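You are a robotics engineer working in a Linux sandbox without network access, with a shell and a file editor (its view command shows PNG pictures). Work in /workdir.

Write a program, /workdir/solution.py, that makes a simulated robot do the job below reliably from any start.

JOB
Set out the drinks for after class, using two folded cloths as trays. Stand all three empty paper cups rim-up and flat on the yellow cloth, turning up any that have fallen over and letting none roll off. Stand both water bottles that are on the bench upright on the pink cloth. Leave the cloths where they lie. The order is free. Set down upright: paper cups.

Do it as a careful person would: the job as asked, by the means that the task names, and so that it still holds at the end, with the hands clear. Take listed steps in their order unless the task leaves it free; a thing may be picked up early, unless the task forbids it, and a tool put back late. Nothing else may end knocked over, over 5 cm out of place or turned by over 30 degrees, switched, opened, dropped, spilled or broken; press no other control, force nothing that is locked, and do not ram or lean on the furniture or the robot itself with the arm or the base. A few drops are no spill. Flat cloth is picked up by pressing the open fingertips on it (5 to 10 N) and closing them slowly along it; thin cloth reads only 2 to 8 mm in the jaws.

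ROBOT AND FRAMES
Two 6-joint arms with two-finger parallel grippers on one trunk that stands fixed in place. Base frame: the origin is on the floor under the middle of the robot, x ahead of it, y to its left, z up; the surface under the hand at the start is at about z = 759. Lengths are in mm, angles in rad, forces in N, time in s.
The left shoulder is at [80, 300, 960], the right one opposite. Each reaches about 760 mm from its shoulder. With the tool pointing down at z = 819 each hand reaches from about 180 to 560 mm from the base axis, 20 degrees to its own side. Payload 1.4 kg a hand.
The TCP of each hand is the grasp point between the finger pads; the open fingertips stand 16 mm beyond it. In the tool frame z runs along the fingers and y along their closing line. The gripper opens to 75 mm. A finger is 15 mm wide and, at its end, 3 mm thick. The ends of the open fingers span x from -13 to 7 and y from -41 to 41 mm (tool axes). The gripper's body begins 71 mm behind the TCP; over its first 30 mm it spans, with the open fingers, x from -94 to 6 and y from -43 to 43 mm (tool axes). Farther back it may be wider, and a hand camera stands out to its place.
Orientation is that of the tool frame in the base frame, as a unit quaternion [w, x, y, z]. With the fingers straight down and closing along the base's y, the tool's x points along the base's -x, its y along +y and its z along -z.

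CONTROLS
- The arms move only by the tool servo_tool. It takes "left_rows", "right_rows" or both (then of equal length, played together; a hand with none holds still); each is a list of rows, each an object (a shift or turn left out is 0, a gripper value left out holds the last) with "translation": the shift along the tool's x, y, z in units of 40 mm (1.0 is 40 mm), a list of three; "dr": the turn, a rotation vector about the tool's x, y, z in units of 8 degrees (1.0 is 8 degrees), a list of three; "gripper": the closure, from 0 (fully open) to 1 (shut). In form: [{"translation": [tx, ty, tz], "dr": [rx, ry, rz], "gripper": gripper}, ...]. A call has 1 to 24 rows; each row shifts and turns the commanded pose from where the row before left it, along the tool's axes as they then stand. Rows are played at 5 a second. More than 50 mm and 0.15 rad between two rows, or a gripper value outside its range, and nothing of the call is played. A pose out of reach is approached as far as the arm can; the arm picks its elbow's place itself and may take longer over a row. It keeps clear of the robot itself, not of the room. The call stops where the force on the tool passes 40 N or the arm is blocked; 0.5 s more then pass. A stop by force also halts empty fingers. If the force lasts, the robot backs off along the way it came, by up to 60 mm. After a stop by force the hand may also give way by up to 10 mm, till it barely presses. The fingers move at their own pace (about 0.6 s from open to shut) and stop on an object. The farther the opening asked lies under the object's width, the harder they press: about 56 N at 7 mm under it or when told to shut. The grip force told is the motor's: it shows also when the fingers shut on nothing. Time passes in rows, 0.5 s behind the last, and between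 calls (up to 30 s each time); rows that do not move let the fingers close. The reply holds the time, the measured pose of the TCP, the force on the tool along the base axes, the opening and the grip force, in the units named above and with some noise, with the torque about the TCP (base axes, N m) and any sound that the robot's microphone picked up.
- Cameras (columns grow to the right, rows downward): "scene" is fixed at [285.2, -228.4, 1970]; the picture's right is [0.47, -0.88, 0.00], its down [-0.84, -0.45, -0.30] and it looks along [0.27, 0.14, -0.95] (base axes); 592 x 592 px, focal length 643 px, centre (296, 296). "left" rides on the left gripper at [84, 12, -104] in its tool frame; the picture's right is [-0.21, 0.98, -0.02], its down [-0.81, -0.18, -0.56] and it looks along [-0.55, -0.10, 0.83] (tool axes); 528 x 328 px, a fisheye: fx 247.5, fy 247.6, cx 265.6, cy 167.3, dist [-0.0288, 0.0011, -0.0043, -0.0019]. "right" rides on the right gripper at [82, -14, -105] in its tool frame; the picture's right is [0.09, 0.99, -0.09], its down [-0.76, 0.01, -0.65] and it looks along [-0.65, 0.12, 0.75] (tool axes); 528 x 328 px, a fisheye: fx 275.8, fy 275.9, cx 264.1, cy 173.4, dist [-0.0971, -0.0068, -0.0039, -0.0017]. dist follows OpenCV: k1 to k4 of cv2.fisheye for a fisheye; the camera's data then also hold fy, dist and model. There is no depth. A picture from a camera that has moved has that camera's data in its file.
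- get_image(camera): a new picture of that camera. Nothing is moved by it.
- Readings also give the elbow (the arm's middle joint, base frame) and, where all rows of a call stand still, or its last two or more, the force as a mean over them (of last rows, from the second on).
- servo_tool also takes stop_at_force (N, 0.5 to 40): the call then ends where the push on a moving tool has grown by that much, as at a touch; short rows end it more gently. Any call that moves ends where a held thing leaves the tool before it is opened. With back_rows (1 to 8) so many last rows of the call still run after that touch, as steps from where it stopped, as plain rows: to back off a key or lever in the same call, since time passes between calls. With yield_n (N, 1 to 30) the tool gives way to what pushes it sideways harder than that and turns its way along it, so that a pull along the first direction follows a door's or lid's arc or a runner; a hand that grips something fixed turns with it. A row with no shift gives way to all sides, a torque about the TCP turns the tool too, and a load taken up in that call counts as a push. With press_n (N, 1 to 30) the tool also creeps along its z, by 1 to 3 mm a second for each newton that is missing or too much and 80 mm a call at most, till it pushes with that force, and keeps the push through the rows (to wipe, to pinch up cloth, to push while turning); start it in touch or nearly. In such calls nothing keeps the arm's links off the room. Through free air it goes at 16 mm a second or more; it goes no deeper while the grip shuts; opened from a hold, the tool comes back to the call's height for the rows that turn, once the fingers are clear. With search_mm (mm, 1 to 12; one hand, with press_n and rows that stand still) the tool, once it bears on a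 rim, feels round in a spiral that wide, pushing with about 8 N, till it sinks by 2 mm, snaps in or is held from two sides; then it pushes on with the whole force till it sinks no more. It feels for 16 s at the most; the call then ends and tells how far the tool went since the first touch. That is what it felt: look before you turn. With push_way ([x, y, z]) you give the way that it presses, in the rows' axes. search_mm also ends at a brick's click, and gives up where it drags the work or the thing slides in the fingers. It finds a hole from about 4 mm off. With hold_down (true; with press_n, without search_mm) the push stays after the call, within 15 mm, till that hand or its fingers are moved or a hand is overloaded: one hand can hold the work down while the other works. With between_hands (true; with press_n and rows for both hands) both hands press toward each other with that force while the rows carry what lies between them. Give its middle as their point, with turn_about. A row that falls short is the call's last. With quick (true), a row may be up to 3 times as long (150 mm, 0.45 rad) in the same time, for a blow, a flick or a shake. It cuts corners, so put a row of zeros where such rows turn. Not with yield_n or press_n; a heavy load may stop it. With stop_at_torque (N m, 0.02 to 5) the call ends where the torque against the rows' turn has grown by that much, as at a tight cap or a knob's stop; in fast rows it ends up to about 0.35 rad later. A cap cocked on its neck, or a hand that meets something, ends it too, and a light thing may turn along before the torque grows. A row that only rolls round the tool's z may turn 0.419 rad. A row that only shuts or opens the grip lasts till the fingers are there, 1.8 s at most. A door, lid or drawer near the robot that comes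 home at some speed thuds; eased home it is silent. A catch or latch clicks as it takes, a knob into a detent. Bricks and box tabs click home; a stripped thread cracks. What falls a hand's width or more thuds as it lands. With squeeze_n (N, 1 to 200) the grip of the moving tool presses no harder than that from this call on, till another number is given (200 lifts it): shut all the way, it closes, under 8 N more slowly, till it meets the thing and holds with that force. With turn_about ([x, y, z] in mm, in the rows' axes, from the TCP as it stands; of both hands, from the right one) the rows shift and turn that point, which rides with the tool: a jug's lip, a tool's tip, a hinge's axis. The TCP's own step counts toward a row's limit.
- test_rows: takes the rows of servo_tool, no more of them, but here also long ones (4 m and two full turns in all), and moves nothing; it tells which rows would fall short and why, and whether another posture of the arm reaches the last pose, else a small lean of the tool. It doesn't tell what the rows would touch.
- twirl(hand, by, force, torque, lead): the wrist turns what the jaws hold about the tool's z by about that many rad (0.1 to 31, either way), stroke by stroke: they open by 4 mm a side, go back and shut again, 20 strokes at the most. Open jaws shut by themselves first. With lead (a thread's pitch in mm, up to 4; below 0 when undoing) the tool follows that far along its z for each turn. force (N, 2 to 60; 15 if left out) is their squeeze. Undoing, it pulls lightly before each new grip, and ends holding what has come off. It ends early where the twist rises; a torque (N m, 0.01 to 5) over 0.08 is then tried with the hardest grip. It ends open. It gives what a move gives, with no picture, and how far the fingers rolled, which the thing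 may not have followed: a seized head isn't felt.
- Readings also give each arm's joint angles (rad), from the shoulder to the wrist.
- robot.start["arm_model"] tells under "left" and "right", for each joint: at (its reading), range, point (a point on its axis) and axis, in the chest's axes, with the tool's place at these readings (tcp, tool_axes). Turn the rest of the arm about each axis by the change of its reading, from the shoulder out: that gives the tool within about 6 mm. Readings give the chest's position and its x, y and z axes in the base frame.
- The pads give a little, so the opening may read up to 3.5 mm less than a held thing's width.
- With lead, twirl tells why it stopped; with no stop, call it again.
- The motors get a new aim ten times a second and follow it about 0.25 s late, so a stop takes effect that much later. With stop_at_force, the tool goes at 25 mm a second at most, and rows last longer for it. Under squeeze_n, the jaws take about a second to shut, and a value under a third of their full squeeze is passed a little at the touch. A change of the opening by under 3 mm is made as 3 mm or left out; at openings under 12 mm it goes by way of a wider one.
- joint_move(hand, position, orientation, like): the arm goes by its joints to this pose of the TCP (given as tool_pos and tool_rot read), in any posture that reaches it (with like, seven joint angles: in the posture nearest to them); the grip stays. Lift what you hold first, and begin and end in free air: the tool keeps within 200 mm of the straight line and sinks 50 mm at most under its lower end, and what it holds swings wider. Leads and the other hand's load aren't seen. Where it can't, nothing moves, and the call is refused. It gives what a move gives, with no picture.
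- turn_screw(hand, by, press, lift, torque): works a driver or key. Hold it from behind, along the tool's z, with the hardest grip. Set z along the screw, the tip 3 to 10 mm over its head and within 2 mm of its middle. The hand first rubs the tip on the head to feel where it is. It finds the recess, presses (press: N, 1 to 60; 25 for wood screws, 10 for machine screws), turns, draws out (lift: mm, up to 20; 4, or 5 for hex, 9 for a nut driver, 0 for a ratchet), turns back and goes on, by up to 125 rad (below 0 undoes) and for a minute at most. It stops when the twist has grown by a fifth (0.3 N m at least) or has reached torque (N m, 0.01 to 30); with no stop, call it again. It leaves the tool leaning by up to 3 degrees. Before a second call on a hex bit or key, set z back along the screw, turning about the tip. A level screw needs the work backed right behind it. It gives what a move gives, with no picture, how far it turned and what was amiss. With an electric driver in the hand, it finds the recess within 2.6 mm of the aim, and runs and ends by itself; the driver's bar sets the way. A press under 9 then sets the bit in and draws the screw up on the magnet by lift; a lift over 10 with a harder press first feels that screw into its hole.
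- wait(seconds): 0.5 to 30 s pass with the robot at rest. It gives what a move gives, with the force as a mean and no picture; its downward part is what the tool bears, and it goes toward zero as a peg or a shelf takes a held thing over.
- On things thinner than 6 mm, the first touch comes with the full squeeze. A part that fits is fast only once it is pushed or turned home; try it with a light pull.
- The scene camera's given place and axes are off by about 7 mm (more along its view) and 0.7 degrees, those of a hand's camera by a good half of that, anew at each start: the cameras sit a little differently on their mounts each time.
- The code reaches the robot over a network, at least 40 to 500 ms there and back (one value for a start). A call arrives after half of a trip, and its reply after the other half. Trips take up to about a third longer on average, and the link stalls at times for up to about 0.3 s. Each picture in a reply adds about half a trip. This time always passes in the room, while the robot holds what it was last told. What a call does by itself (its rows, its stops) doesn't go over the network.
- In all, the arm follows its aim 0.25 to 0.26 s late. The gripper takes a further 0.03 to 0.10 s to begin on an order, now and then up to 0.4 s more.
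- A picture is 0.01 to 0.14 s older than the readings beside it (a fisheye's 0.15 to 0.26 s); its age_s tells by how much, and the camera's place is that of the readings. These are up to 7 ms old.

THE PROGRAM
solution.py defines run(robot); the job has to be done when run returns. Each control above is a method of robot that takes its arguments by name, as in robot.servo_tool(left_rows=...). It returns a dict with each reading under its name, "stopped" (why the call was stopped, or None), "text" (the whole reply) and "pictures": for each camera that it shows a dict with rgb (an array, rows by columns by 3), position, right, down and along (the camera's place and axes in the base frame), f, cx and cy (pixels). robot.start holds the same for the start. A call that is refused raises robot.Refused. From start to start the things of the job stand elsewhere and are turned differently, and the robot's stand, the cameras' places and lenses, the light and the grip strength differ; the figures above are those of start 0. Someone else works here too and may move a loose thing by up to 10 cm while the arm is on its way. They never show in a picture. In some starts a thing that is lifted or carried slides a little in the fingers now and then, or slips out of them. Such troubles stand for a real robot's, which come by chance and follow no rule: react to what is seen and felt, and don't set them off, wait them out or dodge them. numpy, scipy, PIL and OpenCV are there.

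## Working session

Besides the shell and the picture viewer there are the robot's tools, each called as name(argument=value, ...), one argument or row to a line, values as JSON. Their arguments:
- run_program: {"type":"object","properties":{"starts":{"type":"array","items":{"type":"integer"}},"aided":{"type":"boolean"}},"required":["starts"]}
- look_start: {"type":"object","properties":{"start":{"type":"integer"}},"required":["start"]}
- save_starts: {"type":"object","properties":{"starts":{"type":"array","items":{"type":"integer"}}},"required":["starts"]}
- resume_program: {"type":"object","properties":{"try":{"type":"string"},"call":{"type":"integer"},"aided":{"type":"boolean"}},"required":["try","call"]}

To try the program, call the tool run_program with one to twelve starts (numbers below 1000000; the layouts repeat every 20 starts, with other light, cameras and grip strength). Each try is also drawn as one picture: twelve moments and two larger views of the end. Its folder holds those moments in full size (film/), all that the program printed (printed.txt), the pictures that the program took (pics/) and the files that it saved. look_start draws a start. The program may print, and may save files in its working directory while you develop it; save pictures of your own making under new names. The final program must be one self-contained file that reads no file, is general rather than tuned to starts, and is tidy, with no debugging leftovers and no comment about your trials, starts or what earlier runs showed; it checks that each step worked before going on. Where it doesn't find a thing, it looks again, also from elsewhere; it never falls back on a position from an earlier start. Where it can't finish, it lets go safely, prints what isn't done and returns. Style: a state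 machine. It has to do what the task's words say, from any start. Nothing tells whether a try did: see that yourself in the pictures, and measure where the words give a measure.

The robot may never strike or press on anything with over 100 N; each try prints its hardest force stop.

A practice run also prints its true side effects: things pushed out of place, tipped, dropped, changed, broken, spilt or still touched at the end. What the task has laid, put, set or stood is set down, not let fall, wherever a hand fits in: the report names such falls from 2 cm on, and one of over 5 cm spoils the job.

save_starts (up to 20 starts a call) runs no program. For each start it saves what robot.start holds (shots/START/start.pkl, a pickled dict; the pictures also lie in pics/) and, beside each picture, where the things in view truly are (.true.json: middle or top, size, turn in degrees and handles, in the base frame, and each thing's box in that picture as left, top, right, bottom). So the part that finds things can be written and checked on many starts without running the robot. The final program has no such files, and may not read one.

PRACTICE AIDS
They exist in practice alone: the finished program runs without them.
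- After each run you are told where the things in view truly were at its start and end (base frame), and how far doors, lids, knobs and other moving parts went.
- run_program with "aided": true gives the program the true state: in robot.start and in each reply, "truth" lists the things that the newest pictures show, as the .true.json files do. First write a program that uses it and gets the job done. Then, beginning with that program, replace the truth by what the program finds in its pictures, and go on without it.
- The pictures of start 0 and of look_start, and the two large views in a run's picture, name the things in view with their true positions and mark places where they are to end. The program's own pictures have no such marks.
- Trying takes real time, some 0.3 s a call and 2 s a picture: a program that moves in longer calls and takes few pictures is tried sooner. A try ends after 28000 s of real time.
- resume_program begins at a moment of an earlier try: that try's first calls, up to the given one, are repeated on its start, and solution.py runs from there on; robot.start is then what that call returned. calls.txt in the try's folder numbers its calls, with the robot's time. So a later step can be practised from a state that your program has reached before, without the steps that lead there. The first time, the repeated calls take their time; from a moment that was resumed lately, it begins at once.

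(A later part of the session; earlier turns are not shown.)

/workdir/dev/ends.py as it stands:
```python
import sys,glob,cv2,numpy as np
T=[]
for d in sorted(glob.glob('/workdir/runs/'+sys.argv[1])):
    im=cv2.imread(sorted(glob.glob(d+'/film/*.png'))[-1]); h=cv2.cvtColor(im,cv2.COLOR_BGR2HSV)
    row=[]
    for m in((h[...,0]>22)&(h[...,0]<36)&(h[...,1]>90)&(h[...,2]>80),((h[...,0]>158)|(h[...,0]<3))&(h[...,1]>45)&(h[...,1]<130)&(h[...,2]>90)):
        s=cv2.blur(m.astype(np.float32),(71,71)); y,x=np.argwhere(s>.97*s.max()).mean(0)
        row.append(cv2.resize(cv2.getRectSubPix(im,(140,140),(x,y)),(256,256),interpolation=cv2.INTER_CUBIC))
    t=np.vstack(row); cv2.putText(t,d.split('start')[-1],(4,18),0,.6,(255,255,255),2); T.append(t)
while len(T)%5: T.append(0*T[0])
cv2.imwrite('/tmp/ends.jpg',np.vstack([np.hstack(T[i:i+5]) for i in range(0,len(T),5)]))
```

View /workdir/runs/024_start10002/film.png

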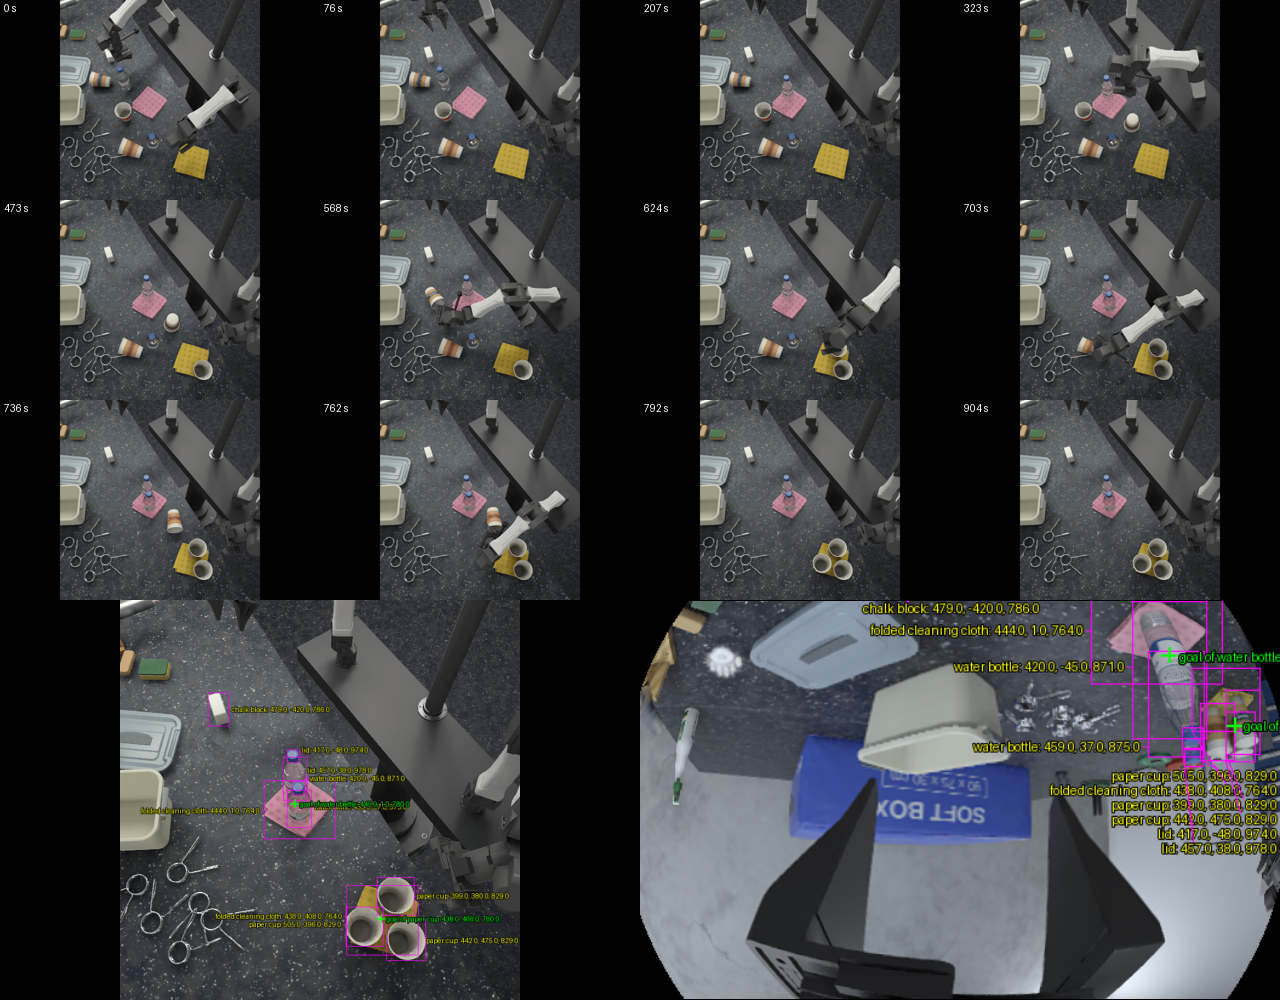

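```bash
cd /workdir; grep -hv '#DEV' src/30_view.py src/40_bench.py src/75_course.py; grep -n -i "start [0-9]\|trial\|layout [0-9]\|earlier run\|debug\|todo" solution.py
```

```text
# ----------------------------------------------------------------- pictures

HIDDEN, DARK, WHITE, KRAFT, BLUE, YELLOW, PINK, MOTLEY = range(8)


class View:
    """One picture, with its lens, its place and the arms as they stood."""

    def __init__(self, camera, picture, stances):
        self.camera, self.stances = camera, stances
        self.rgb = np.ascontiguousarray(picture["rgb"], np.uint8)
        self.size = np.array(self.rgb.shape[1::-1])
        self.f = np.array([picture["f"], picture.get("fy", picture["f"])], float)
        self.dist = picture.get("dist")
        self.c = np.array([picture["cx"], picture["cy"]]) - (0.5 if self.dist is None else 0.0)
        self.p = np.array(picture["position"], float)
        self.R = Rotation.from_matrix(
            np.column_stack([picture["right"], picture["down"], picture["along"]])).as_matrix()
        if camera in HANDS:
            p, R = fk(camera, stances[camera].q)
            self.mount = R.T @ (self.p - p), R.T @ self.R
        self.grey = cv2.cvtColor(self.rgb, cv2.COLOR_RGB2GRAY)
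        smooth = cv2.medianBlur(self.rgb, 11).astype(int)
        light, tint = smooth.max(2), np.ptp(smooth, axis=2)
        self.plain = ((light > 12) & (light < 135) & (tint < 45)).astype(np.uint8)

    def bent(self, angle):
        k, t = self.dist, angle * angle
        return angle * (1 + t * (k[0] + t * (k[1] + t * (k[2] + t * k[3]))))

    def project(self, points):
        v = (points - self.p) @ self.R
        if self.dist is None:
            return v[..., :2] / np.maximum(v[..., 2:], 1.0) * self.f + self.c
        r = np.maximum(np.hypot(v[..., 0], v[..., 1]), 1e-9)
        angle = np.arctan2(r, v[..., 2])
        out = self.bent(np.minimum(angle, 1.25)) + 3 * np.maximum(angle - 1.25, 0)
        return v[..., :2] * (out / r)[..., None] * self.f + self.c

    def rays(self, uv):
        m = (uv - self.c) / self.f
        if self.dist is None:
            return unit(np.concatenate([m, np.ones_like(m[..., :1])], -1)) @ self.R.T
        table = np.linspace(0, 1.25, 400)
        angle = np.interp(norm(m), self.bent(table), table)[..., None]
        return np.concatenate([unit(m) * np.sin(angle), np.cos(angle)], -1) @ self.R.T

    def on_level(self, uv, z):
        """Where the rays through these pixels come down to height z."""
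        d = self.rays(uv)
        return self.p + d * ((z - self.p[2]) / np.minimum(d[..., 2:], -1e-3))

    def disc(self, mask, centre, radius):
        """Paint what a ball covers."""
        sight = centre - self.p
        if norm(sight) > 1.1 * radius and unit(sight) @ self.R[:, 2] > 0.1:
            rim = ring(12) @ frame_along(unit(sight)).T * radius / np.sqrt(
                1 - (radius / norm(sight)) ** 2)
            self.hull(mask, centre + rim)

    def hull(self, mask, points, value=1):
        corners = np.clip(self.project(points), -2000, 2000) * 8
        cv2.fillConvexPoly(mask, cv2.convexHull(corners.astype(np.int32)), value, shift=3)

    def hide_robot(self, models):
        """Mark as clear the pixels that show neither the arms nor the lens's black corners."""
        mask = np.zeros(self.grey.shape, np.uint8)
        for hand, stance in self.stances.items():
            model = models[hand]
            places, R = model.links(stance.q, stance.load, stance.play)
            p = places[-1]
            if hand == self.camera:
                p, R = self.tool(model)
                for y in (-48, -24, 0, 24):
                    palm = itertools.product((-90, -40, 6), (y, y + 24), (-68, -100))
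                    self.hull(mask, p + np.array(list(palm)) @ R.T)
            else:
                for ball in hand_balls(model.mount[0]):
                    self.disc(mask, p + R @ ball[:3], ball[3] + 6)
            for centre, radius in zip(*arm_balls(places)):
                self.disc(mask, centre, radius + 8)
            for t in np.linspace(0, 1, 6):
                self.disc(mask, places[0] + t * (places[1] - places[0]), 55)
            for side in (-1, 1):
                sections = finger_sections(stance.width, side)
                for pair in zip(sections, sections[1:]):
                    self.hull(mask, p + np.vstack(pair) @ R.T)
        if self.dist is not None:
            dark = (cv2.blur(self.grey, (3, 3)) < 10).astype(np.uint8)
            mask |= cv2.morphologyEx(dark, cv2.MORPH_OPEN, np.ones((5, 5), np.uint8))
        self.clear = 1 - cv2.dilate(mask, np.ones((5, 5), np.uint8))

    def bench_colour(self, z):
        """The middling colour of the plain pixels that lie where the bench should be."""
        x, y = np.meshgrid(np.arange(300, 900, 12.0), np.arange(-600, 600, 12.0))
        uv = self.project(np.dstack([x, y, np.full(x.shape, z)]))
        plain = self.at(self.plain & self.clear, uv) > 0
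        return np.median(self.at(self.rgb, uv)[plain], axis=0) if plain.sum() > 50 else None

    def classify(self, grey, z):
        """Name each pixel's colour, given what the grey bench looks like to this camera."""
        own = self.bench_colour(z)
        gain = 1.0 if own is None else np.clip(own.sum() / grey.sum(), 0.6, 1.3)
        smooth = cv2.GaussianBlur(self.rgb.astype(np.float32), (0, 0), 0.8)
        r, g, b = np.moveaxis(np.log((smooth + 3) / (gain * grey + 3)), 2, 0)
        red, green, warm, light = r - g, g - b, r - b, (r + g + b) / 3
        self.tone = (np.dstack([0.6 + 0 * warm, warm - 0.12, red - green])
                     * np.exp(light)[..., None]).astype(np.float32)
        self.colours = np.select(
            [self.clear == 0,
             (green > 0.36) & (red < 0.42 * green) & (red > -0.05) & (light > -0.3),
             (red > 0.18) & (red < 0.52) & (np.abs(green + 0.07) < 0.15) & (light > 0),
             (warm > 0.3) & (red > 0.42 * green) & (red < 1.5 * green + 0.05) & (light > -0.7),
             (red < -0.1) & (green < -0.17) & (light > -0.4),
             (np.abs(red - green) > 0.25) | (warm > 0.3),
             light > np.interp(warm, [0.03, 0.1], [0.55, 0.12])],
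            [HIDDEN, YELLOW, PINK, KRAFT, BLUE, MOTLEY, WHITE], DARK).astype(np.uint8)

    def at(self, image, uv):
        """The nearest pixels of an image of this view; zero beyond its borders."""
        u, v = np.moveaxis(np.rint(uv).astype(int), -1, 0)
        inside = (u >= 0) & (v >= 0) & (u < self.size[0]) & (v < self.size[1])
        values = image[v * inside, u * inside]
        values[~inside] = 0
        return values

    def tool(self, model):
        """The pose of the tool that carries this camera."""
        p, R = model.true_mount()
        return self.p - self.R @ R.T @ p, self.R @ R.T

    def move(self, twist):
        self.p, self.R = self.p + twist[:3], rot_exp(twist[3:]) @ self.R
# ------------------------------------------------------------------- bench

class Bench:
    """The bench top as a map of its speckles, on which pictures are located."""

    CORNER, CELL, SHAPE = np.array([200.0, -756.0]), 1.5, (1008, 536)
    PATCH = 20                                           # half a patch, in cells
    JITTER = np.array([0.35] * 3 + [0.07 * DEG] * 3)     # what no arm model explains

    def __init__(self, models, z):
        self.models, self.z = models, z
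        self.speckles = self.known = self.agreed = None

    def from_above(self, view):
        """The speckles of a picture laid on the map, and where they are sharp."""
        rows, columns = (np.arange(n // 8) * 8 + 3.5 for n in self.SHAPE)
        xy = self.CORNER + self.CELL * np.stack(np.meshgrid(columns, rows), -1)
        points = np.dstack([xy, np.full(xy.shape[:2], self.z)])
        coarse = norm(points - view.p) ** 2 / (view.f[0] * max(view.p[2] - self.z, 1))
        maps = cv2.resize(np.dstack([view.project(points), coarse]).astype(np.float32),
                          self.SHAPE[::-1])
        grey = cv2.remap(view.grey, maps[..., :2], None, cv2.INTER_LINEAR)
        valid = cv2.remap(view.plain & view.clear, maps[..., :2], None, cv2.INTER_NEAREST)
        valid[maps[..., 2] > (4.0 if view.camera in HANDS else 9.0)] = 0
        valid = cv2.erode(valid, np.ones((7, 7), np.uint8))
        ground = cv2.medianBlur(grey, 15).astype(np.float32)
        speckles = np.clip((grey - ground) / (ground + 20), -0.1, 0.8)
        _, blob, stats, _ = cv2.connectedComponentsWithStats((speckles > 0.35).astype(np.uint8))
        too_long = stats[:, 2:4].max(1) > 13
        too_long[0] = False
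        valid[cv2.dilate(too_long[blob].astype(np.uint8), np.ones((13, 13), np.uint8)) > 0] = 0
        return cv2.GaussianBlur(speckles * valid, (0, 0), 0.9), valid

    def match(self, first, second, reach, most=70):
        """Places of patches on one map, and where they are found on another."""
        (a, a_valid), (b, b_valid), w = first, second, self.PATCH
        step = np.s_[w + reach:-w - reach - 1:16]
        both = cv2.blur((a_valid & b_valid) * np.uint8(255), (2 * w, 2 * w))[step, step]
        spots = np.argwhere(both > 190) * 16 + w + reach
        found = []
        for y, x in spots[np.random.RandomState(0).permutation(len(spots))[:most]]:
            patch = a[y - w:y + w + 1, x - w:x + w + 1]
            if patch.std() < 0.012:
                continue
            m = w + reach
            fit = cv2.matchTemplate(b[y - m:y + m + 1, x - m:x + m + 1], patch,
                                    cv2.TM_CCOEFF_NORMED)
            _, best, _, (i, j) = cv2.minMaxLoc(fit)
            if best > 0.45 and 0 < i < 2 * reach and 0 < j < 2 * reach:
                found.append([x, y, x + i - reach + vertex(*fit[j, i - 1:i + 2]),
                              y + j - reach + vertex(*fit[j - 1:j + 2, i])])
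        found = np.reshape(found, (-1, 2, 2)) * self.CELL + self.CORNER
        if len(found) >= 8 and reach > 4:
            _, agree = cv2.findHomography(found[:, 0], found[:, 1], cv2.RANSAC, 2.5)
            found = found[agree[:, 0] > 0]
        found = np.concatenate([found, np.full((len(found), 2, 1), self.z)], -1)
        return (found[:, 0], found[:, 1]) if len(found) >= 8 else None

    def footprints(self, view, uv):
        """Where pixels lie on the bench, and how that changes as the camera shifts and turns."""
        at = view.on_level(uv, self.z)
        ray = at - view.p
        slide = np.eye(3)[:2] - (ray[:, :2] / ray[:, 2:])[:, :, None] * UP
        return at[:, :2], np.concatenate([slide, np.cross(ray[:, None], slide)], -1)

    def calibrate(self, views):
        """Find the arms' errors and the bench's height from overlapping pictures."""
        jitter, guess = np.zeros((len(views), 6)), self.z
        self.place(views, jitter)
        for reach, partners, most in ((36, 4, 90), (12, 5, 60), (3, 9, 60)):
            ties = self.ties(views, reach, partners, most)
            misses = self.adjust(views, ties, jitter, guess, reach * self.CELL / 3)
        tied = {k for tie, miss in zip(ties, misses) if miss < 1.0 for k in tie[:2]}
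        self.draw([views[k] for k in sorted(tied)])
        return len(tied) / len(views)

    def ties(self, views, reach, partners, most):
        """Pairs of pictures, with the pixels at which both show the same speckles."""
        for view in views:
            view.hide_robot(self.models)
        maps = [self.from_above(view) for view in views]
        cover = np.array([valid[::8, ::8].ravel() for _, valid in maps], np.float32)
        overlap = cover @ cover.T
        np.fill_diagonal(overlap, 0)
        pairs = set()
        for i, view in enumerate(views):
            order = np.argsort(-overlap[i])
            across = [j for j in order if views[j].camera != view.camera]
            pairs |= {(min(i, j), max(i, j)) for j in [*order[:partners], *across[:1]]}
        found = [(i, j, self.match(maps[i], maps[j], reach, most)) for i, j in sorted(pairs)]
        return [(i, j, views[i].project(at[0]), views[j].project(at[1]))
                for i, j, at in found if at]

    def place(self, views, jitter):
        for view, own in zip(views, jitter):
            view.p, view.R = self.models[view.camera].camera(view.stances[view.camera], view.mount)
            view.move(own * self.JITTER)

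    def adjust(self, views, ties, jitter, guess, slack):
        """Gauss-Newton over both arms' errors, each picture's jitter and the height."""
        n, m = len(ArmModel.SPREAD), 6 * len(views)
        block = {"left": np.s_[:n], "right": np.s_[n:2 * n]}
        usual, trust, misses = np.zeros(2 * n + m + 1), np.eye(2 * n + m + 1), []
        for hand, model in self.models.items():
            usual[block[hand]], trust[block[hand], block[hand]] = model.belief
        for scale in np.geomspace(slack, 0.8, 7):
            slopes = np.zeros((m, 2 * n + m + 1))
            slopes[:, 2 * n:-1] = np.diag(np.tile(self.JITTER, len(views)))
            slopes[2::6, -1] = -15.0
            for k, view in enumerate(views):
                slopes[6 * k:6 * k + 6, block[view.camera]] = self.models[
                    view.camera].camera_slopes(view.stances[view.camera], view.mount)
            H, g, misses = np.zeros((m, m)), np.zeros(m), []
            for i, j, uv_i, uv_j in ties:
                (a, A), (b, B) = self.footprints(views[i], uv_i), self.footprints(views[j], uv_j)
                misses.append(np.median(norm(a - b)))
                weight = 1 / (1 + (norm(a - b) / scale) ** 2)
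                J = (np.concatenate([A, -B], -1) * weight[:, None, None]).reshape(-1, 12)
                both = np.r_[6 * i:6 * i + 6, 6 * j:6 * j + 6]
                H[np.ix_(both, both)] += J.T @ J
                g[both] += J.T @ ((a - b) * weight[:, None]).ravel()
            state = np.r_[self.models["left"].state, self.models["right"].state,
                          jitter.ravel(), (self.z - guess) / 15]
            state -= np.linalg.solve(slopes.T @ H @ slopes + trust,
                                     slopes.T @ g + trust @ (state - usual))
            for hand, model in self.models.items():
                seen = slopes[:, block[hand]] / np.tile(self.JITTER, len(views))[:, None]
                model.state = state[block[hand]]
                model.doubt = np.linalg.inv(model.belief[1] + seen.T @ seen)
            jitter[:], self.z = state[2 * n:-1].reshape(-1, 6), guess + 15 * state[-1]
            self.place(views, jitter)
        return misses

    def locate(self, view):
        """Place a new picture on the map, and learn from it about the arm. True if it fits."""
        model = self.models.get(view.camera)
        if model:
            stance = view.stances[view.camera]
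            view.p, view.R = model.camera(stance, view.mount)
            slopes = model.camera_slopes(stance, view.mount)
            model.doubt[:6, :6] += np.diag((0.05 * DEG / model.SPREAD[:6]) ** 2)
            doubt = slopes @ model.doubt @ slopes.T + np.diag(self.JITTER ** 2)
        else:
            doubt = np.diag([10.0] * 3 + [DEG] * 3) ** 2
        view.hide_robot(self.models)
        expected, twist = (view.p, view.R), np.zeros(6)
        for reach in (16 if model else 36, 4):
            found = self.match(self.from_above(view), (self.speckles, self.known), reach, 120)
            if not found:
                view.p, view.R = expected
                return False
            uv = view.project(found[0])
            for scale in np.geomspace(reach, 0.7, 6):
                at, A = self.footprints(view, uv)
                miss = at - found[1][:, :2]
                weight = 1 / (1 + (norm(miss) / scale) ** 2) / 0.5
                J = (A * weight[:, None, None]).reshape(-1, 6)
                twist -= np.linalg.solve(doubt @ J.T @ J + np.eye(6),
                                         doubt @ J.T @ (miss * weight[:, None]).ravel() + twist)
                view.p, view.R = expected
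                view.move(twist)
        if np.median(norm(miss)) > 1.2:
            view.p, view.R = expected
            return False
        if model:
            cross = model.doubt @ slopes.T
            model.state = model.state + cross @ np.linalg.solve(doubt, twist)
            model.doubt -= cross @ np.linalg.solve(doubt + np.linalg.inv(J.T @ J), cross.T)
        return True

    def draw(self, views):
        total, squares, count = np.zeros((3, *self.SHAPE), np.float32)
        for view in views:
            speckles, valid = self.from_above(view)
            total += speckles
            squares += speckles ** 2
            count += valid
        self.speckles, self.known = total / np.maximum(count, 1), (count > 1).astype(np.uint8)
        shared, own = (cv2.blur(sums, (21, 21)) for sums in (total ** 2 - squares,
                                                             squares * np.maximum(count - 1, 1)))
        agreed = (shared > 0.45 * own + 1e-6).astype(np.uint8)
        self.agreed = ndimage.binary_fill_holes(
            cv2.morphologyEx(agreed, cv2.MORPH_CLOSE, np.ones((25, 25), np.uint8)))

    def proven(self, points):
        """Whether pictures agree on the speckles there, so that it is truly the bench top."""
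        return sample(self.agreed, (points[..., :2] - self.CORNER) / self.CELL, 0) > 0


def sample(grid, cells, order=1):
    """The values of a grid at places given in cells, x first."""
    return ndimage.map_coordinates(grid, np.moveaxis(cells, -1, 0)[::-1], order=order,
                                   mode="nearest")


def vertex(before, peak, after):
    """Offset of the top of a parabola through three samples."""
    return 0.5 * (before - after) / np.minimum(before - 2 * peak + after, -1e-9)
class Vicinity:
    """Where a thing that has gone astray may be. It is kept out of as far as possible."""

    def __init__(self, middle, top):
        self.middle, self.top = middle[:2], top

    def distance(self, points):
        out = np.maximum(norm(points[..., :2] - self.middle) - 140, points[..., 2] - self.top)
        return 8 + np.maximum(out, out / 25)


class Course:
    """Finds ways among the things for one arm and what it holds, in true joint angles."""

    LEVERS = np.array([480, 480, 380, 230, 190, 110.0])

    def __init__(self, room, hand, things, width, held, droop, seed=0):
        self.room, self.hand, self.things = room, hand, things
        self.width, self.held, self.droop = width, held, droop
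        self.chance = np.random.RandomState(seed)

    def gaps(self, q, only=None):
        """How near each posture comes to anything, or to only one thing."""
        centres, radii = self.room.balls(self.hand, q, self.width)
        if only:
            return (only.distance(centres) - radii).min(1)
        if self.held:
            p, R = fk(self.hand, q)
            shell = p[:, None] + self.held.shell(7, 14) @ transposed(R)
            shell -= np.clip(shell[..., 2:] - self.room.z - LIFT, 0, self.droop) * UP
            centres, radii = np.hstack([centres, shell]), np.r_[radii, np.zeros(shell.shape[1])]
        distances = [self.room.distance(self.hand, centres), centres[..., 2] - self.room.z]
        return (np.min(distances + [thing.distance(centres) for thing in self.things], 0)
                - radii).min(1)

    def toll(self, q):
        """The cost per mm at each posture: more near things, or with a load high or tipped."""
        gaps = self.gaps(q)
        toll = 1 + (30 / (np.maximum(gaps, 0) + 4)) ** 2 + 150 * np.maximum(-gaps, 0)
        if self.held:
            p, R = fk(self.hand, q)
            toll += np.maximum((p + R @ self.held.foot)[:, 2] - self.room.z - 80, 0) / 100
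            toll += 60 * self.held.HEAVY * (1 - (R @ self.held.axis)[:, 2])
        return toll

    def steps(self, a, b):
        return np.linspace(a, b, 3 + int(norm((b - a) * self.LEVERS) / 18))[1:]

    def waypoints(self, start, goal, count, nearest):
        """Postures above and beside the two ends and the line between them."""
        share = np.clip(self.chance.uniform(-0.5, 1.5, (count, 1)), 0, 1)
        p, R = fk(self.hand, start + share * (goal - start))
        if self.held and self.held.HEAVY and (R[0] @ self.held.axis)[2] > 0.7:
            R = np.array([swing(one @ self.held.axis, UP) @ one for one in R])
        far = self.chance.uniform(nearest, 400, (count, 1))
        back = unit((arm_root(self.hand) - p) * [1, 1, 0])
        aside = unit(self.chance.normal(size=(count, 3)) + (UP + 0.3 * back) * (1 + far / 120))
        q = bent_enough(ik(self.hand, p + aside * far, R), 0.8)
        errors = self.room.models[self.hand].joint_errors(np.clip(q, Q_MIN, Q_MAX))
        return np.clip(q - errors, Q_MIN, Q_MAX) + errors

    def sidestep(self, start):
        """The freest of a few short ways, taken by chance."""
        ways = [self.steps(start, q)[:3] for q in self.waypoints(start, start, 8, 100)]
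        return min(ways, key=lambda way: self.toll(way).mean())

    def search(self, nodes):
        """The cost and the steps of a way from the first posture to the second, by the others.

        A leg's cost is only guessed until a promising route takes it.
        """
        tolls = self.toll(nodes)
        useful = (tolls < 15) | (np.arange(len(nodes)) < 2)
        nodes, tolls = nodes[useful], np.minimum(tolls[useful], 30)
        lengths = norm((nodes[:, None] - nodes) * self.LEVERS)
        costs = 1.3 * lengths + 30 + 12 * (tolls[:, None] + tolls - 2)
        tried, best = set(), (np.inf, None)
        for _ in range(3 * len(nodes)):
            bound, before = dijkstra(costs, indices=1, return_predecessors=True)
            if best[0] < 1.15 * bound[0]:
                break
            route = [0]
            while route[-1] != 1:
                route.append(before[route[-1]])
            legs = list(zip(route, route[1:]))
            for i, j in set(legs) - tried:
                toll = self.toll(self.steps(nodes[i], nodes[j])[:-1]).mean()
                costs[i, j] = costs[j, i] = max(30 + lengths[i, j] * toll, costs[i, j])
                tried |= {(i, j), (j, i)}
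            best = min(best, (sum(costs[leg] for leg in legs), legs))
        return best[0], np.vstack([self.steps(nodes[i], nodes[j]) for i, j in best[1]])

    def way(self, start, goal):
        """The cheapest way found, and whether it is free."""
        ends, found = self.gaps(np.array([start, goal])).min(), []
        for count, nearest in ((110, 20), (70, 230), (300, 20)):
            between = self.waypoints(start, goal, count, nearest)
            found.append(self.search(np.vstack([start, goal, between])))
            _, way = min(found, key=lambda entry: entry[0])
            gap = self.gaps(way).min()
            if gap > min(ends, 6) - 1.5:
                break
        return way, gap > min(ends, 0) - 1.5
1635:                trial = {**chosen, kind: layout}
1636:                slots = tuple(slot for _, slots in trial.values() for slot in slots)
1638:                cost += sum(cost for cost, _ in trial.values())
1640:                    best, chosen = (cost, step), trial
```

run_program(
  starts=[20000,21001,22003,23004,24006,25007,26010,27014,28015,29019],
)

```text
start 20000: the program ran to its end; ended at 666 s after 442 calls; force stops 0; side effects: none; picture: runs/025_start20000/film.png
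truly, at the start (base frame, mm): paper cup middle [582.0, -20.0, 816.0], turned 87.0 degrees; folded cleaning cloth middle [460.0, 22.0, 768.0]; paper cup middle [634.0, -396.0, 798.0], turned 18.0 degrees; paper cup middle [653.0, -93.0, 813.0], turned 178.0 degrees; water bottle middle [601.0, 50.0, 865.0], turned 80.0 degrees; folded cleaning cloth middle [520.0, 257.0, 768.0]; water bottle middle [650.0, -276.0, 865.0], turned 143.0 degrees; chalk block middle [556.0, -451.0, 778.0], turned -48.0 degrees; lid middle [650.0, -276.0, 968.0], turned 143.0 degrees; lid middle [601.0, 50.0, 968.0], turned 80.0 degrees; silver collar handle middle [787.0, 176.0, 781.0], turned to -0.0 degrees (shut 0.0, open 42.0); spring collar middle [783.0, 197.0, 776.0], turned 139.0 degrees
truly, at the end (base frame, mm): paper cup middle [514.0, 73.0, 829.0], turned 83.0 degrees; folded cleaning cloth middle [460.0, 22.0, 767.0]; paper cup middle [412.0, 37.0, 827.0], turned 129.0 degrees; paper cup middle [503.0, -32.0, 828.0], turned -143.0 degrees; water bottle middle [510.0, 300.0, 877.0], turned 105.0 degrees; folded cleaning cloth middle [520.0, 257.0, 767.0]; water bottle middle [532.0, 209.0, 873.0], turned -77.0 degrees; lid middle [508.0, 300.0, 981.0], turned 105.0 degrees; lid middle [535.0, 206.0, 976.0], turned -77.0 degrees; chalk block middle [556.0, -451.0, 778.0], turned -48.0 degrees
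truly, parts that move: silver collar handle turns from 0 (shut) to 42 (open) degrees: -0 at the start, -0 to -0 on the way, -0 at the end; silver collar handle turns from 0 (shut) to 42 (open) degrees: -0 at the start, -0 to -0 on the way, -0 at the end; silver collar handle turns from 0 (shut) to 42 (open) degrees: -0 at the start, -0 to -0 on the way, -0 at the end; silver collar handle turns from 0 (shut) to 42 (open) degrees: 0 at the start, 0 to 0 on the way, 0 at the end; silver collar handle turns from 0 (shut) to 42 (open) degrees: -0 at the start, -0 to -0 on the way, -0 at the end; cream box front latch turns from 0 (shut) to 100 (open) degrees: 30 at the start, 30 to 30 on the way, 30 at the end; grey lid handle slides from 0 (shut) to 12 (open) mm: -0 at the start, -0 to -0 on the way, -0 at the end
Done: 3 of 3 cups stand on the yellow cloth.
Done: 2 of 2 bottles stand on the pink cloth.

start 21001: the program ran to its end; ended at 543 s after 358 calls; force stops 0; side effects: none; picture: runs/025_start21001/film.png
truly, at the start (base frame, mm): paper cup middle [545.0, 320.0, 800.0], turned 73.0 degrees; folded cleaning cloth middle [384.0, 350.0, 770.0]; paper cup middle [567.0, -121.0, 800.0], turned 76.0 degrees; paper cup middle [694.0, 39.0, 819.0], turned 77.0 degrees; water bottle middle [627.0, 261.0, 867.0], turned 13.0 degrees; folded cleaning cloth middle [438.0, -28.0, 770.0]; water bottle middle [681.0, -143.0, 867.0], turned -138.0 degrees; chalk block middle [626.0, -353.0, 781.0], turned 0.0 degrees; lid middle [681.0, -143.0, 971.0], turned -138.0 degrees; plate post middle [644.0, 759.0, 846.0], turned -43.0 degrees
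truly, at the end (base frame, mm): paper cup middle [336.0, 342.0, 833.0], turned 8.0 degrees; folded cleaning cloth middle [385.0, 350.0, 769.0]; paper cup middle [425.0, 409.0, 833.0], turned -153.0 degrees; paper cup middle [438.0, 302.0, 832.0], turned 150.0 degrees; water bottle middle [417.0, 6.0, 880.0], turned -26.0 degrees; folded cleaning cloth middle [438.0, -28.0, 769.0]; water bottle middle [463.0, -69.0, 876.0], turned -124.0 degrees; lid middle [466.0, -75.0, 979.0], turned -124.0 degrees; chalk block middle [626.0, -353.0, 781.0], turned 0.0 degrees; lid middle [420.0, 3.0, 983.0], turned -26.0 degrees
truly, parts that move: silver collar handle turns from 0 (shut) to 42 (open) degrees: -0 at the start, -0 to -0 on the way, -0 at the end; silver collar handle turns from 0 (shut) to 42 (open) degrees: -0 at the start, -0 to -0 on the way, -0 at the end; silver collar handle turns from 0 (shut) to 42 (open) degrees: 0 at the start, 0 to 0 on the way, 0 at the end; cream box front latch turns from 0 (shut) to 100 (open) degrees: 30 at the start, 30 to 30 on the way, 30 at the end; silver collar handle turns from 0 (shut) to 42 (open) degrees: -0 at the start, -0 to -0 on the way, -0 at the end; silver collar handle turns from 0 (shut) to 42 (open) degrees: -0 at the start, -0 to -0 on the way, -0 at the end; grey lid handle slides from 0 (shut) to 12 (open) mm: -0 at the start, -0 to -0 on the way, -0 at the end
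Done: 3 of 3 cups stand on the yellow cloth.
Done: 2 of 2 bottles stand on the pink cloth.

start 22003: the program ran to its end; ended at 871 s after 497 calls; force stops 0; side effects: none; picture: runs/025_start22003/film.png
truly, at the start (base frame, mm): 
truly, at the end (base frame, mm): 
truly, parts that move: silver collar handle turns from 0 (shut) to 42 (open) degrees: -0 at the start, -0 to -0 on the way, -0 at the end; silver collar handle turns from 0 (shut) to 42 (open) degrees: -0 at the start, -0 to -0 on the way, -0 at the end; silver collar handle turns from 0 (shut) to 42 (open) degrees: -0 at the start, -0 to -0 on the way, -0 at the end; silver collar handle turns from 0 (shut) to 42 (open) degrees: 0 at the start, 0 to 0 on the way, 0 at the end; cream box front latch turns from 0 (shut) to 100 (open) degrees: 30 at the start, 30 to 30 on the way, 30 at the end; silver collar handle turns from 0 (shut) to 42 (open) degrees: -0 at the start, -0 to -0 on the way, -0 at the end
The step 'carry' broke off: stopped in row 7 (left hand): the held thing left the tool; the commanded pose is now the measured one
Done: 3 of 3 cups stand on the yellow cloth.
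Done: 2 of 2 bottles stand on the pink cloth.

start 23004: the program ran to its end; ended at 713 s after 434 calls; force stops 0; side effects: none; picture: runs/025_start23004/film.png
truly, at the start (base frame, mm): paper cup middle [532.0, 184.0, 808.0], turned -98.0 degrees; folded cleaning cloth middle [405.0, -23.0, 777.0]; paper cup middle [741.0, -182.0, 807.0], turned -137.0 degrees; paper cup middle [658.0, -15.0, 821.0], turned 168.0 degrees; water bottle middle [633.0, 156.0, 874.0], turned 84.0 degrees; folded cleaning cloth middle [472.0, 404.0, 777.0]; water bottle middle [660.0, -120.0, 874.0], turned -3.0 degrees; chalk block middle [616.0, -280.0, 788.0], turned 44.0 degrees; lid middle [633.0, 156.0, 978.0], turned 84.0 degrees; lid middle [660.0, -120.0, 978.0], turned -3.0 degrees; silver collar handle middle [789.0, 260.0, 790.0], turned to -0.0 degrees (shut 0.0, open 42.0); spring collar middle [784.0, 281.0, 785.0], turned 139.0 degrees; sponge middle [653.0, -646.0, 784.0]
truly, at the end (base frame, mm): paper cup middle [436.0, 37.0, 837.0], turned -32.0 degrees; folded cleaning cloth middle [406.0, -23.0, 776.0]; paper cup middle [421.0, -67.0, 836.0], turned -38.0 degrees; paper cup middle [338.0, 0.0, 836.0], turned -149.0 degrees; water bottle middle [493.0, 366.0, 886.0], turned 113.0 degrees; folded cleaning cloth middle [472.0, 404.0, 776.0]; water bottle middle [452.0, 450.0, 882.0], turned 129.0 degrees; lid middle [450.0, 455.0, 986.0], turned 129.0 degrees; lid middle [493.0, 365.0, 989.0], turned 113.0 degrees; chalk block middle [616.0, -280.0, 788.0], turned 44.0 degrees
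truly, parts that move: silver collar handle turns from 0 (shut) to 42 (open) degrees: -0 at the start, -0 to -0 on the way, -0 at the end; silver collar handle turns from 0 (shut) to 42 (open) degrees: -0 at the start, -0 to -0 on the way, -0 at the end; silver collar handle turns from 0 (shut) to 42 (open) degrees: -0 at the start, -0 to -0 on the way, -0 at the end; silver collar handle turns from 0 (shut) to 42 (open) degrees: 0 at the start, 0 to 0 on the way, 0 at the end; silver collar handle turns from 0 (shut) to 42 (open) degrees: -0 at the start, -0 to -0 on the way, -0 at the end; cream box front latch turns from 0 (shut) to 100 (open) degrees: 30 at the start, 30 to 30 on the way, 30 at the end; grey lid handle slides from 0 (shut) to 12 (open) mm: -0 at the start, -0 to -0 on the way, -0 at the end; silver collar handle turns from 0 (shut) to 42 (open) degrees: -0 at the start, -0 to -0 on the way, -0 at the end
Done: 3 of 3 cups stand on the yellow cloth.
Done: 2 of 2 bottles stand on the pink cloth.

start 24006: the program ran to its end; ended at 567 s after 350 calls; force stops 0; side effects: none; picture: runs/025_start24006/film.png
truly, at the start (base frame, mm): 
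truly, at the end (base frame, mm): 
truly, parts that move: cream box front latch turns from 0 (shut) to 100 (open) degrees: 30 at the start, 30 to 30 on the way, 30 at the end; silver collar handle turns from 0 (shut) to 42 (open) degrees: -0 at the start, -0 to -0 on the way, -0 at the end; silver collar handle turns from 0 (shut) to 42 (open) degrees: -0 at the start, -0 to -0 on the way, -0 at the end; silver collar handle turns from 0 (shut) to 42 (open) degrees: -0 at the start, -0 to -0 on the way, -0 at the end; silver collar handle turns from 0 (shut) to 42 (open) degrees: 0 at the start, 0 to 0 on the way, 0 at the end
Done: 3 of 3 cups stand on the yellow cloth.
Done: 2 of 2 bottles stand on the pink cloth.

start 25007: the program ran to its end; ended at 681 s after 399 calls; force stops 0; side effects: none; picture: runs/025_start25007/film.png
truly, at the start (base frame, mm): paper cup middle [677.0, -123.0, 798.0], turned 23.0 degrees; folded cleaning cloth middle [444.0, -172.0, 769.0]; paper cup middle [743.0, -246.0, 813.0], turned 23.0 degrees; paper cup middle [613.0, -166.0, 812.0], turned 87.0 degrees; water bottle middle [622.0, 9.0, 866.0], turned 178.0 degrees; folded cleaning cloth middle [434.0, 355.0, 769.0]; water bottle middle [712.0, -314.0, 866.0], turned 94.0 degrees; chalk block middle [585.0, -382.0, 779.0], turned -29.0 degrees; lid middle [712.0, -314.0, 969.0], turned 94.0 degrees; cream box front latch middle [773.0, -337.0, 912.0], turned to 30.0 degrees (shut 0.0, open 100.0); lid middle [622.0, 9.0, 969.0], turned 178.0 degrees
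truly, at the end (base frame, mm): paper cup middle [513.0, -149.0, 827.0], turned -94.0 degrees; folded cleaning cloth middle [445.0, -172.0, 768.0]; paper cup middle [460.0, -240.0, 826.0], turned 51.0 degrees; paper cup middle [406.0, -141.0, 826.0], turned 124.0 degrees; water bottle middle [465.0, 333.0, 878.0], turned -147.0 degrees; folded cleaning cloth middle [434.0, 355.0, 768.0]; water bottle middle [393.0, 385.0, 874.0], turned -157.0 degrees; lid middle [393.0, 388.0, 977.0], turned -157.0 degrees; lid middle [459.0, 337.0, 981.0], turned -147.0 degrees; chalk block middle [585.0, -382.0, 779.0], turned -29.0 degrees
truly, parts that move: cream box front latch turns from 0 (shut) to 100 (open) degrees: 30 at the start, 30 to 30 on the way, 30 at the end; silver collar handle turns from 0 (shut) to 42 (open) degrees: -0 at the start, -0 to -0 on the way, -0 at the end; silver collar handle turns from 0 (shut) to 42 (open) degrees: -0 at the start, -0 to -0 on the way, -0 at the end; silver collar handle turns from 0 (shut) to 42 (open) degrees: -0 at the start, -0 to -0 on the way, -0 at the end; silver collar handle turns from 0 (shut) to 42 (open) degrees: -0 at the start, -0 to -0 on the way, -0 at the end; grey lid handle slides from 0 (shut) to 12 (open) mm: -0 at the start, -0 to -0 on the way, -0 at the end; silver collar handle turns from 0 (shut) to 42 (open) degrees: -0 at the start, -0 to -0 on the way, -0 at the end
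Done: 3 of 3 cups stand on the yellow cloth.
Done: 2 of 2 bottles stand on the pink cloth.

start 26010: the program ran to its end; ended at 492 s after 350 calls; force stops 0; side effects: none; picture: runs/025_start26010/film.png
truly, at the start (base frame, mm): paper cup middle [711.0, 223.0, 808.0], turned 8.0 degrees; folded cleaning cloth middle [448.0, -15.0, 779.0]; paper cup middle [625.0, -138.0, 807.0], turned -120.0 degrees; paper cup middle [678.0, 28.0, 823.0], turned -55.0 degrees; water bottle middle [721.0, 134.0, 876.0], turned -76.0 degrees; folded cleaning cloth middle [418.0, 233.0, 779.0]; water bottle middle [698.0, -188.0, 876.0], turned -95.0 degrees; chalk block middle [685.0, -342.0, 790.0], turned 14.0 degrees; lid middle [698.0, -188.0, 980.0], turned -95.0 degrees; lid middle [721.0, 134.0, 980.0], turned -76.0 degrees; cream box front latch middle [820.0, -175.0, 922.0], turned to 30.0 degrees (shut 0.0, open 100.0)
truly, at the end (base frame, mm): paper cup middle [381.0, 0.0, 837.0], turned -155.0 degrees; folded cleaning cloth middle [449.0, -16.0, 777.0]; paper cup middle [471.0, -59.0, 837.0], turned -122.0 degrees; paper cup middle [476.0, 47.0, 836.0], turned -79.0 degrees; water bottle middle [446.0, 267.0, 889.0], turned -65.0 degrees; folded cleaning cloth middle [418.0, 232.0, 778.0]; water bottle middle [395.0, 195.0, 884.0], turned -3.0 degrees; lid middle [444.0, 268.0, 992.0], turned -65.0 degrees; lid middle [395.0, 192.0, 988.0], turned -3.0 degrees
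truly, parts that move: cream box front latch turns from 0 (shut) to 100 (open) degrees: 30 at the start, 30 to 30 on the way, 30 at the end; silver collar handle turns from 0 (shut) to 42 (open) degrees: -0 at the start, -0 to -0 on the way, -0 at the end; silver collar handle turns from 0 (shut) to 42 (open) degrees: -0 at the start, -0 to -0 on the way, -0 at the end; silver collar handle turns from 0 (shut) to 42 (open) degrees: -0 at the start, -0 to -0 on the way, -0 at the end; silver collar handle turns from 0 (shut) to 42 (open) degrees: -0 at the start, -0 to -0 on the way, -0 at the end; silver collar handle turns from 0 (shut) to 42 (open) degrees: 0 at the start, 0 to 0 on the way, 0 at the end; grey lid handle slides from 0 (shut) to 12 (open) mm: -0 at the start, -0 to -0 on the way, -0 at the end
Done: 3 of 3 cups stand on the yellow cloth.
Done: 2 of 2 bottles stand on the pink cloth.

start 27014: the program ran to its end; ended at 521 s after 395 calls; force stops 0; side effects: none; picture: runs/025_start27014/film.png
truly, at the start (base frame, mm): paper cup middle [686.0, 258.0, 814.0], turned -100.0 degrees; folded cleaning cloth middle [457.0, 36.0, 764.0]; paper cup middle [650.0, -244.0, 818.0], turned -76.0 degrees; paper cup middle [673.0, -47.0, 814.0], turned 130.0 degrees; water bottle middle [659.0, 183.0, 861.0], turned -84.0 degrees; folded cleaning cloth middle [440.0, 325.0, 764.0]; water bottle middle [678.0, -182.0, 861.0], turned -71.0 degrees; chalk block middle [627.0, -325.0, 785.0], turned 23.0 degrees; lid middle [659.0, 183.0, 965.0], turned -84.0 degrees; lid middle [678.0, -182.0, 965.0], turned -71.0 degrees; cream box front latch middle [840.0, -239.0, 907.0], turned to 30.0 degrees (shut 0.0, open 100.0)
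truly, at the end (base frame, mm): paper cup middle [435.0, 77.0, 828.0], turned -152.0 degrees; folded cleaning cloth middle [457.0, 36.0, 763.0]; paper cup middle [439.0, -32.0, 828.0], turned -38.0 degrees; paper cup middle [529.0, 28.0, 831.0], turned 155.0 degrees; water bottle middle [472.0, 303.0, 873.0], turned -73.0 degrees; folded cleaning cloth middle [440.0, 325.0, 763.0]; water bottle middle [400.0, 352.0, 869.0], turned 81.0 degrees; lid middle [396.0, 355.0, 973.0], turned 81.0 degrees; lid middle [469.0, 308.0, 977.0], turned -73.0 degrees; chalk block middle [622.0, -326.0, 785.0], turned 26.0 degrees
truly, parts that move: cream box front latch turns from 0 (shut) to 100 (open) degrees: 30 at the start, 30 to 30 on the way, 30 at the end; silver collar handle turns from 0 (shut) to 42 (open) degrees: -0 at the start, -0 to -0 on the way, -0 at the end; silver collar handle turns from 0 (shut) to 42 (open) degrees: -0 at the start, -0 to -0 on the way, -0 at the end; silver collar handle turns from 0 (shut) to 42 (open) degrees: -0 at the start, -0 to -0 on the way, -0 at the end; grey lid handle slides from 0 (shut) to 12 (open) mm: -0 at the start, -0 to -0 on the way, -0 at the end; silver collar handle turns from 0 (shut) to 42 (open) degrees: 0 at the start, 0 to 0 on the way, 0 at the end; silver collar handle turns from 0 (shut) to 42 (open) degrees: -0 at the start, -0 to -0 on the way, -0 at the end
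Done: 3 of 3 cups stand on the yellow cloth.
Done: 2 of 2 bottles stand on the pink cloth.

start 28015: the program ran to its end; ended at 573 s after 387 calls; force stops 0; side effects: none; picture: runs/025_start28015/film.png
truly, at the start (base frame, mm): paper cup middle [480.0, 152.0, 795.0], turned 43.0 degrees; folded cleaning cloth middle [339.0, -18.0, 769.0]; paper cup middle [594.0, -196.0, 795.0], turned 75.0 degrees; paper cup middle [638.0, -66.0, 820.0], turned -69.0 degrees; water bottle middle [596.0, 70.0, 866.0], turned -20.0 degrees; folded cleaning cloth middle [323.0, 412.0, 769.0]; water bottle middle [503.0, -165.0, 866.0], turned 137.0 degrees; chalk block middle [520.0, -293.0, 802.0], turned -52.0 degrees; lid middle [503.0, -165.0, 969.0], turned 137.0 degrees; lid middle [596.0, 70.0, 969.0], turned -20.0 degrees; sponge middle [568.0, -586.0, 776.0]; silver collar handle middle [790.0, 244.0, 782.0], turned to -0.0 degrees (shut 0.0, open 42.0); spring collar middle [787.0, 265.0, 777.0], turned 138.0 degrees; grey lid handle middle [777.0, -463.0, 777.0], slid to -0.0 (shut 0.0, open 12.0); box lid middle [777.0, -463.0, 770.0], turned -13.0 degrees
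truly, at the end (base frame, mm): paper cup middle [291.0, 33.0, 833.0], turned 143.0 degrees; folded cleaning cloth middle [340.0, -18.0, 768.0]; paper cup middle [302.0, -74.0, 836.0], turned -177.0 degrees; paper cup middle [387.0, -8.0, 835.0], turned -55.0 degrees; water bottle middle [281.0, 408.0, 878.0], turned 71.0 degrees; folded cleaning cloth middle [323.0, 412.0, 768.0]; water bottle middle [374.0, 415.0, 874.0], turned -134.0 degrees; lid middle [379.0, 415.0, 977.0], turned -134.0 degrees; lid middle [279.0, 407.0, 981.0], turned 71.0 degrees; chalk block middle [520.0, -293.0, 802.0], turned -52.0 degrees; sponge middle [568.0, -586.0, 776.0]
truly, parts that move: silver collar handle turns from 0 (shut) to 42 (open) degrees: -0 at the start, -0 to -0 on the way, -0 at the end; grey lid handle slides from 0 (shut) to 12 (open) mm: -0 at the start, -0 to -0 on the way, -0 at the end; silver collar handle turns from 0 (shut) to 42 (open) degrees: -0 at the start, -0 to -0 on the way, -0 at the end; silver collar handle turns from 0 (shut) to 42 (open) degrees: -0 at the start, -0 to -0 on the way, -0 at the end; silver collar handle turns from 0 (shut) to 42 (open) degrees: 0 at the start, 0 to 0 on the way, 0 at the end; cream box front latch turns from 0 (shut) to 100 (open) degrees: 30 at the start, 30 to 30 on the way, 30 at the end; silver collar handle turns from 0 (shut) to 42 (open) degrees: -0 at the start, -0 to -0 on the way, -0 at the end
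Done: 3 of 3 cups stand on the yellow cloth.
Done: 2 of 2 bottles stand on the pink cloth.

start 29019: the program ran to its end; ended at 694 s after 403 calls; force stops 0; side effects: none; picture: runs/025_start29019/film.png
truly, at the start (base frame, mm): 
truly, at the end (base frame, mm): 
truly, parts that move: silver collar handle turns from 0 (shut) to 42 (open) degrees: -0 at the start, -0 to -0 on the way, -0 at the end; silver collar handle turns from 0 (shut) to 42 (open) degrees: -0 at the start, -0 to -0 on the way, -0 at the end; silver collar handle turns from 0 (shut) to 42 (open) degrees: 0 at the start, 0 to 0 on the way, 0 at the end; cream box front latch turns from 0 (shut) to 100 (open) degrees: 30 at the start, 30 to 30 on the way, 30 at the end; silver collar handle turns from 0 (shut) to 42 (open) degrees: -0 at the start, -0 to -0 on the way, -0 at the end; silver collar handle turns from 0 (shut) to 42 (open) degrees: -0 at the start, -0 to -0 on the way, -0 at the end; silver collar handle turns from 0 (shut) to 42 (open) degrees: -0 at the start, -0 to -0 on the way, -0 at the end
Done: 3 of 3 cups stand on the yellow cloth.
Done: 2 of 2 bottles stand on the pink cloth.
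```

```bash
cd /workdir; python3 dev/ends.py '025*'; cmp solution.py final_024.py && cmp solution.py runs/025_start20000/solution.py && echo same
python3 - <<'EOF'
import cv2,numpy as np
T=[]
for d in('024_start13009','025_start22003'):
    im=cv2.imread('/workdir/runs/%s/film.png'%d)
    t=[im[200*r:200*r+200,320*c:320*c+262] for r in range(3) for c in range(4)]
    T+=[np.hstack(t[:6]),np.hstack(t[6:])]
cv2.imwrite('/tmp/slips.jpg',np.vstack(T))
EOF
```

```text
same
```

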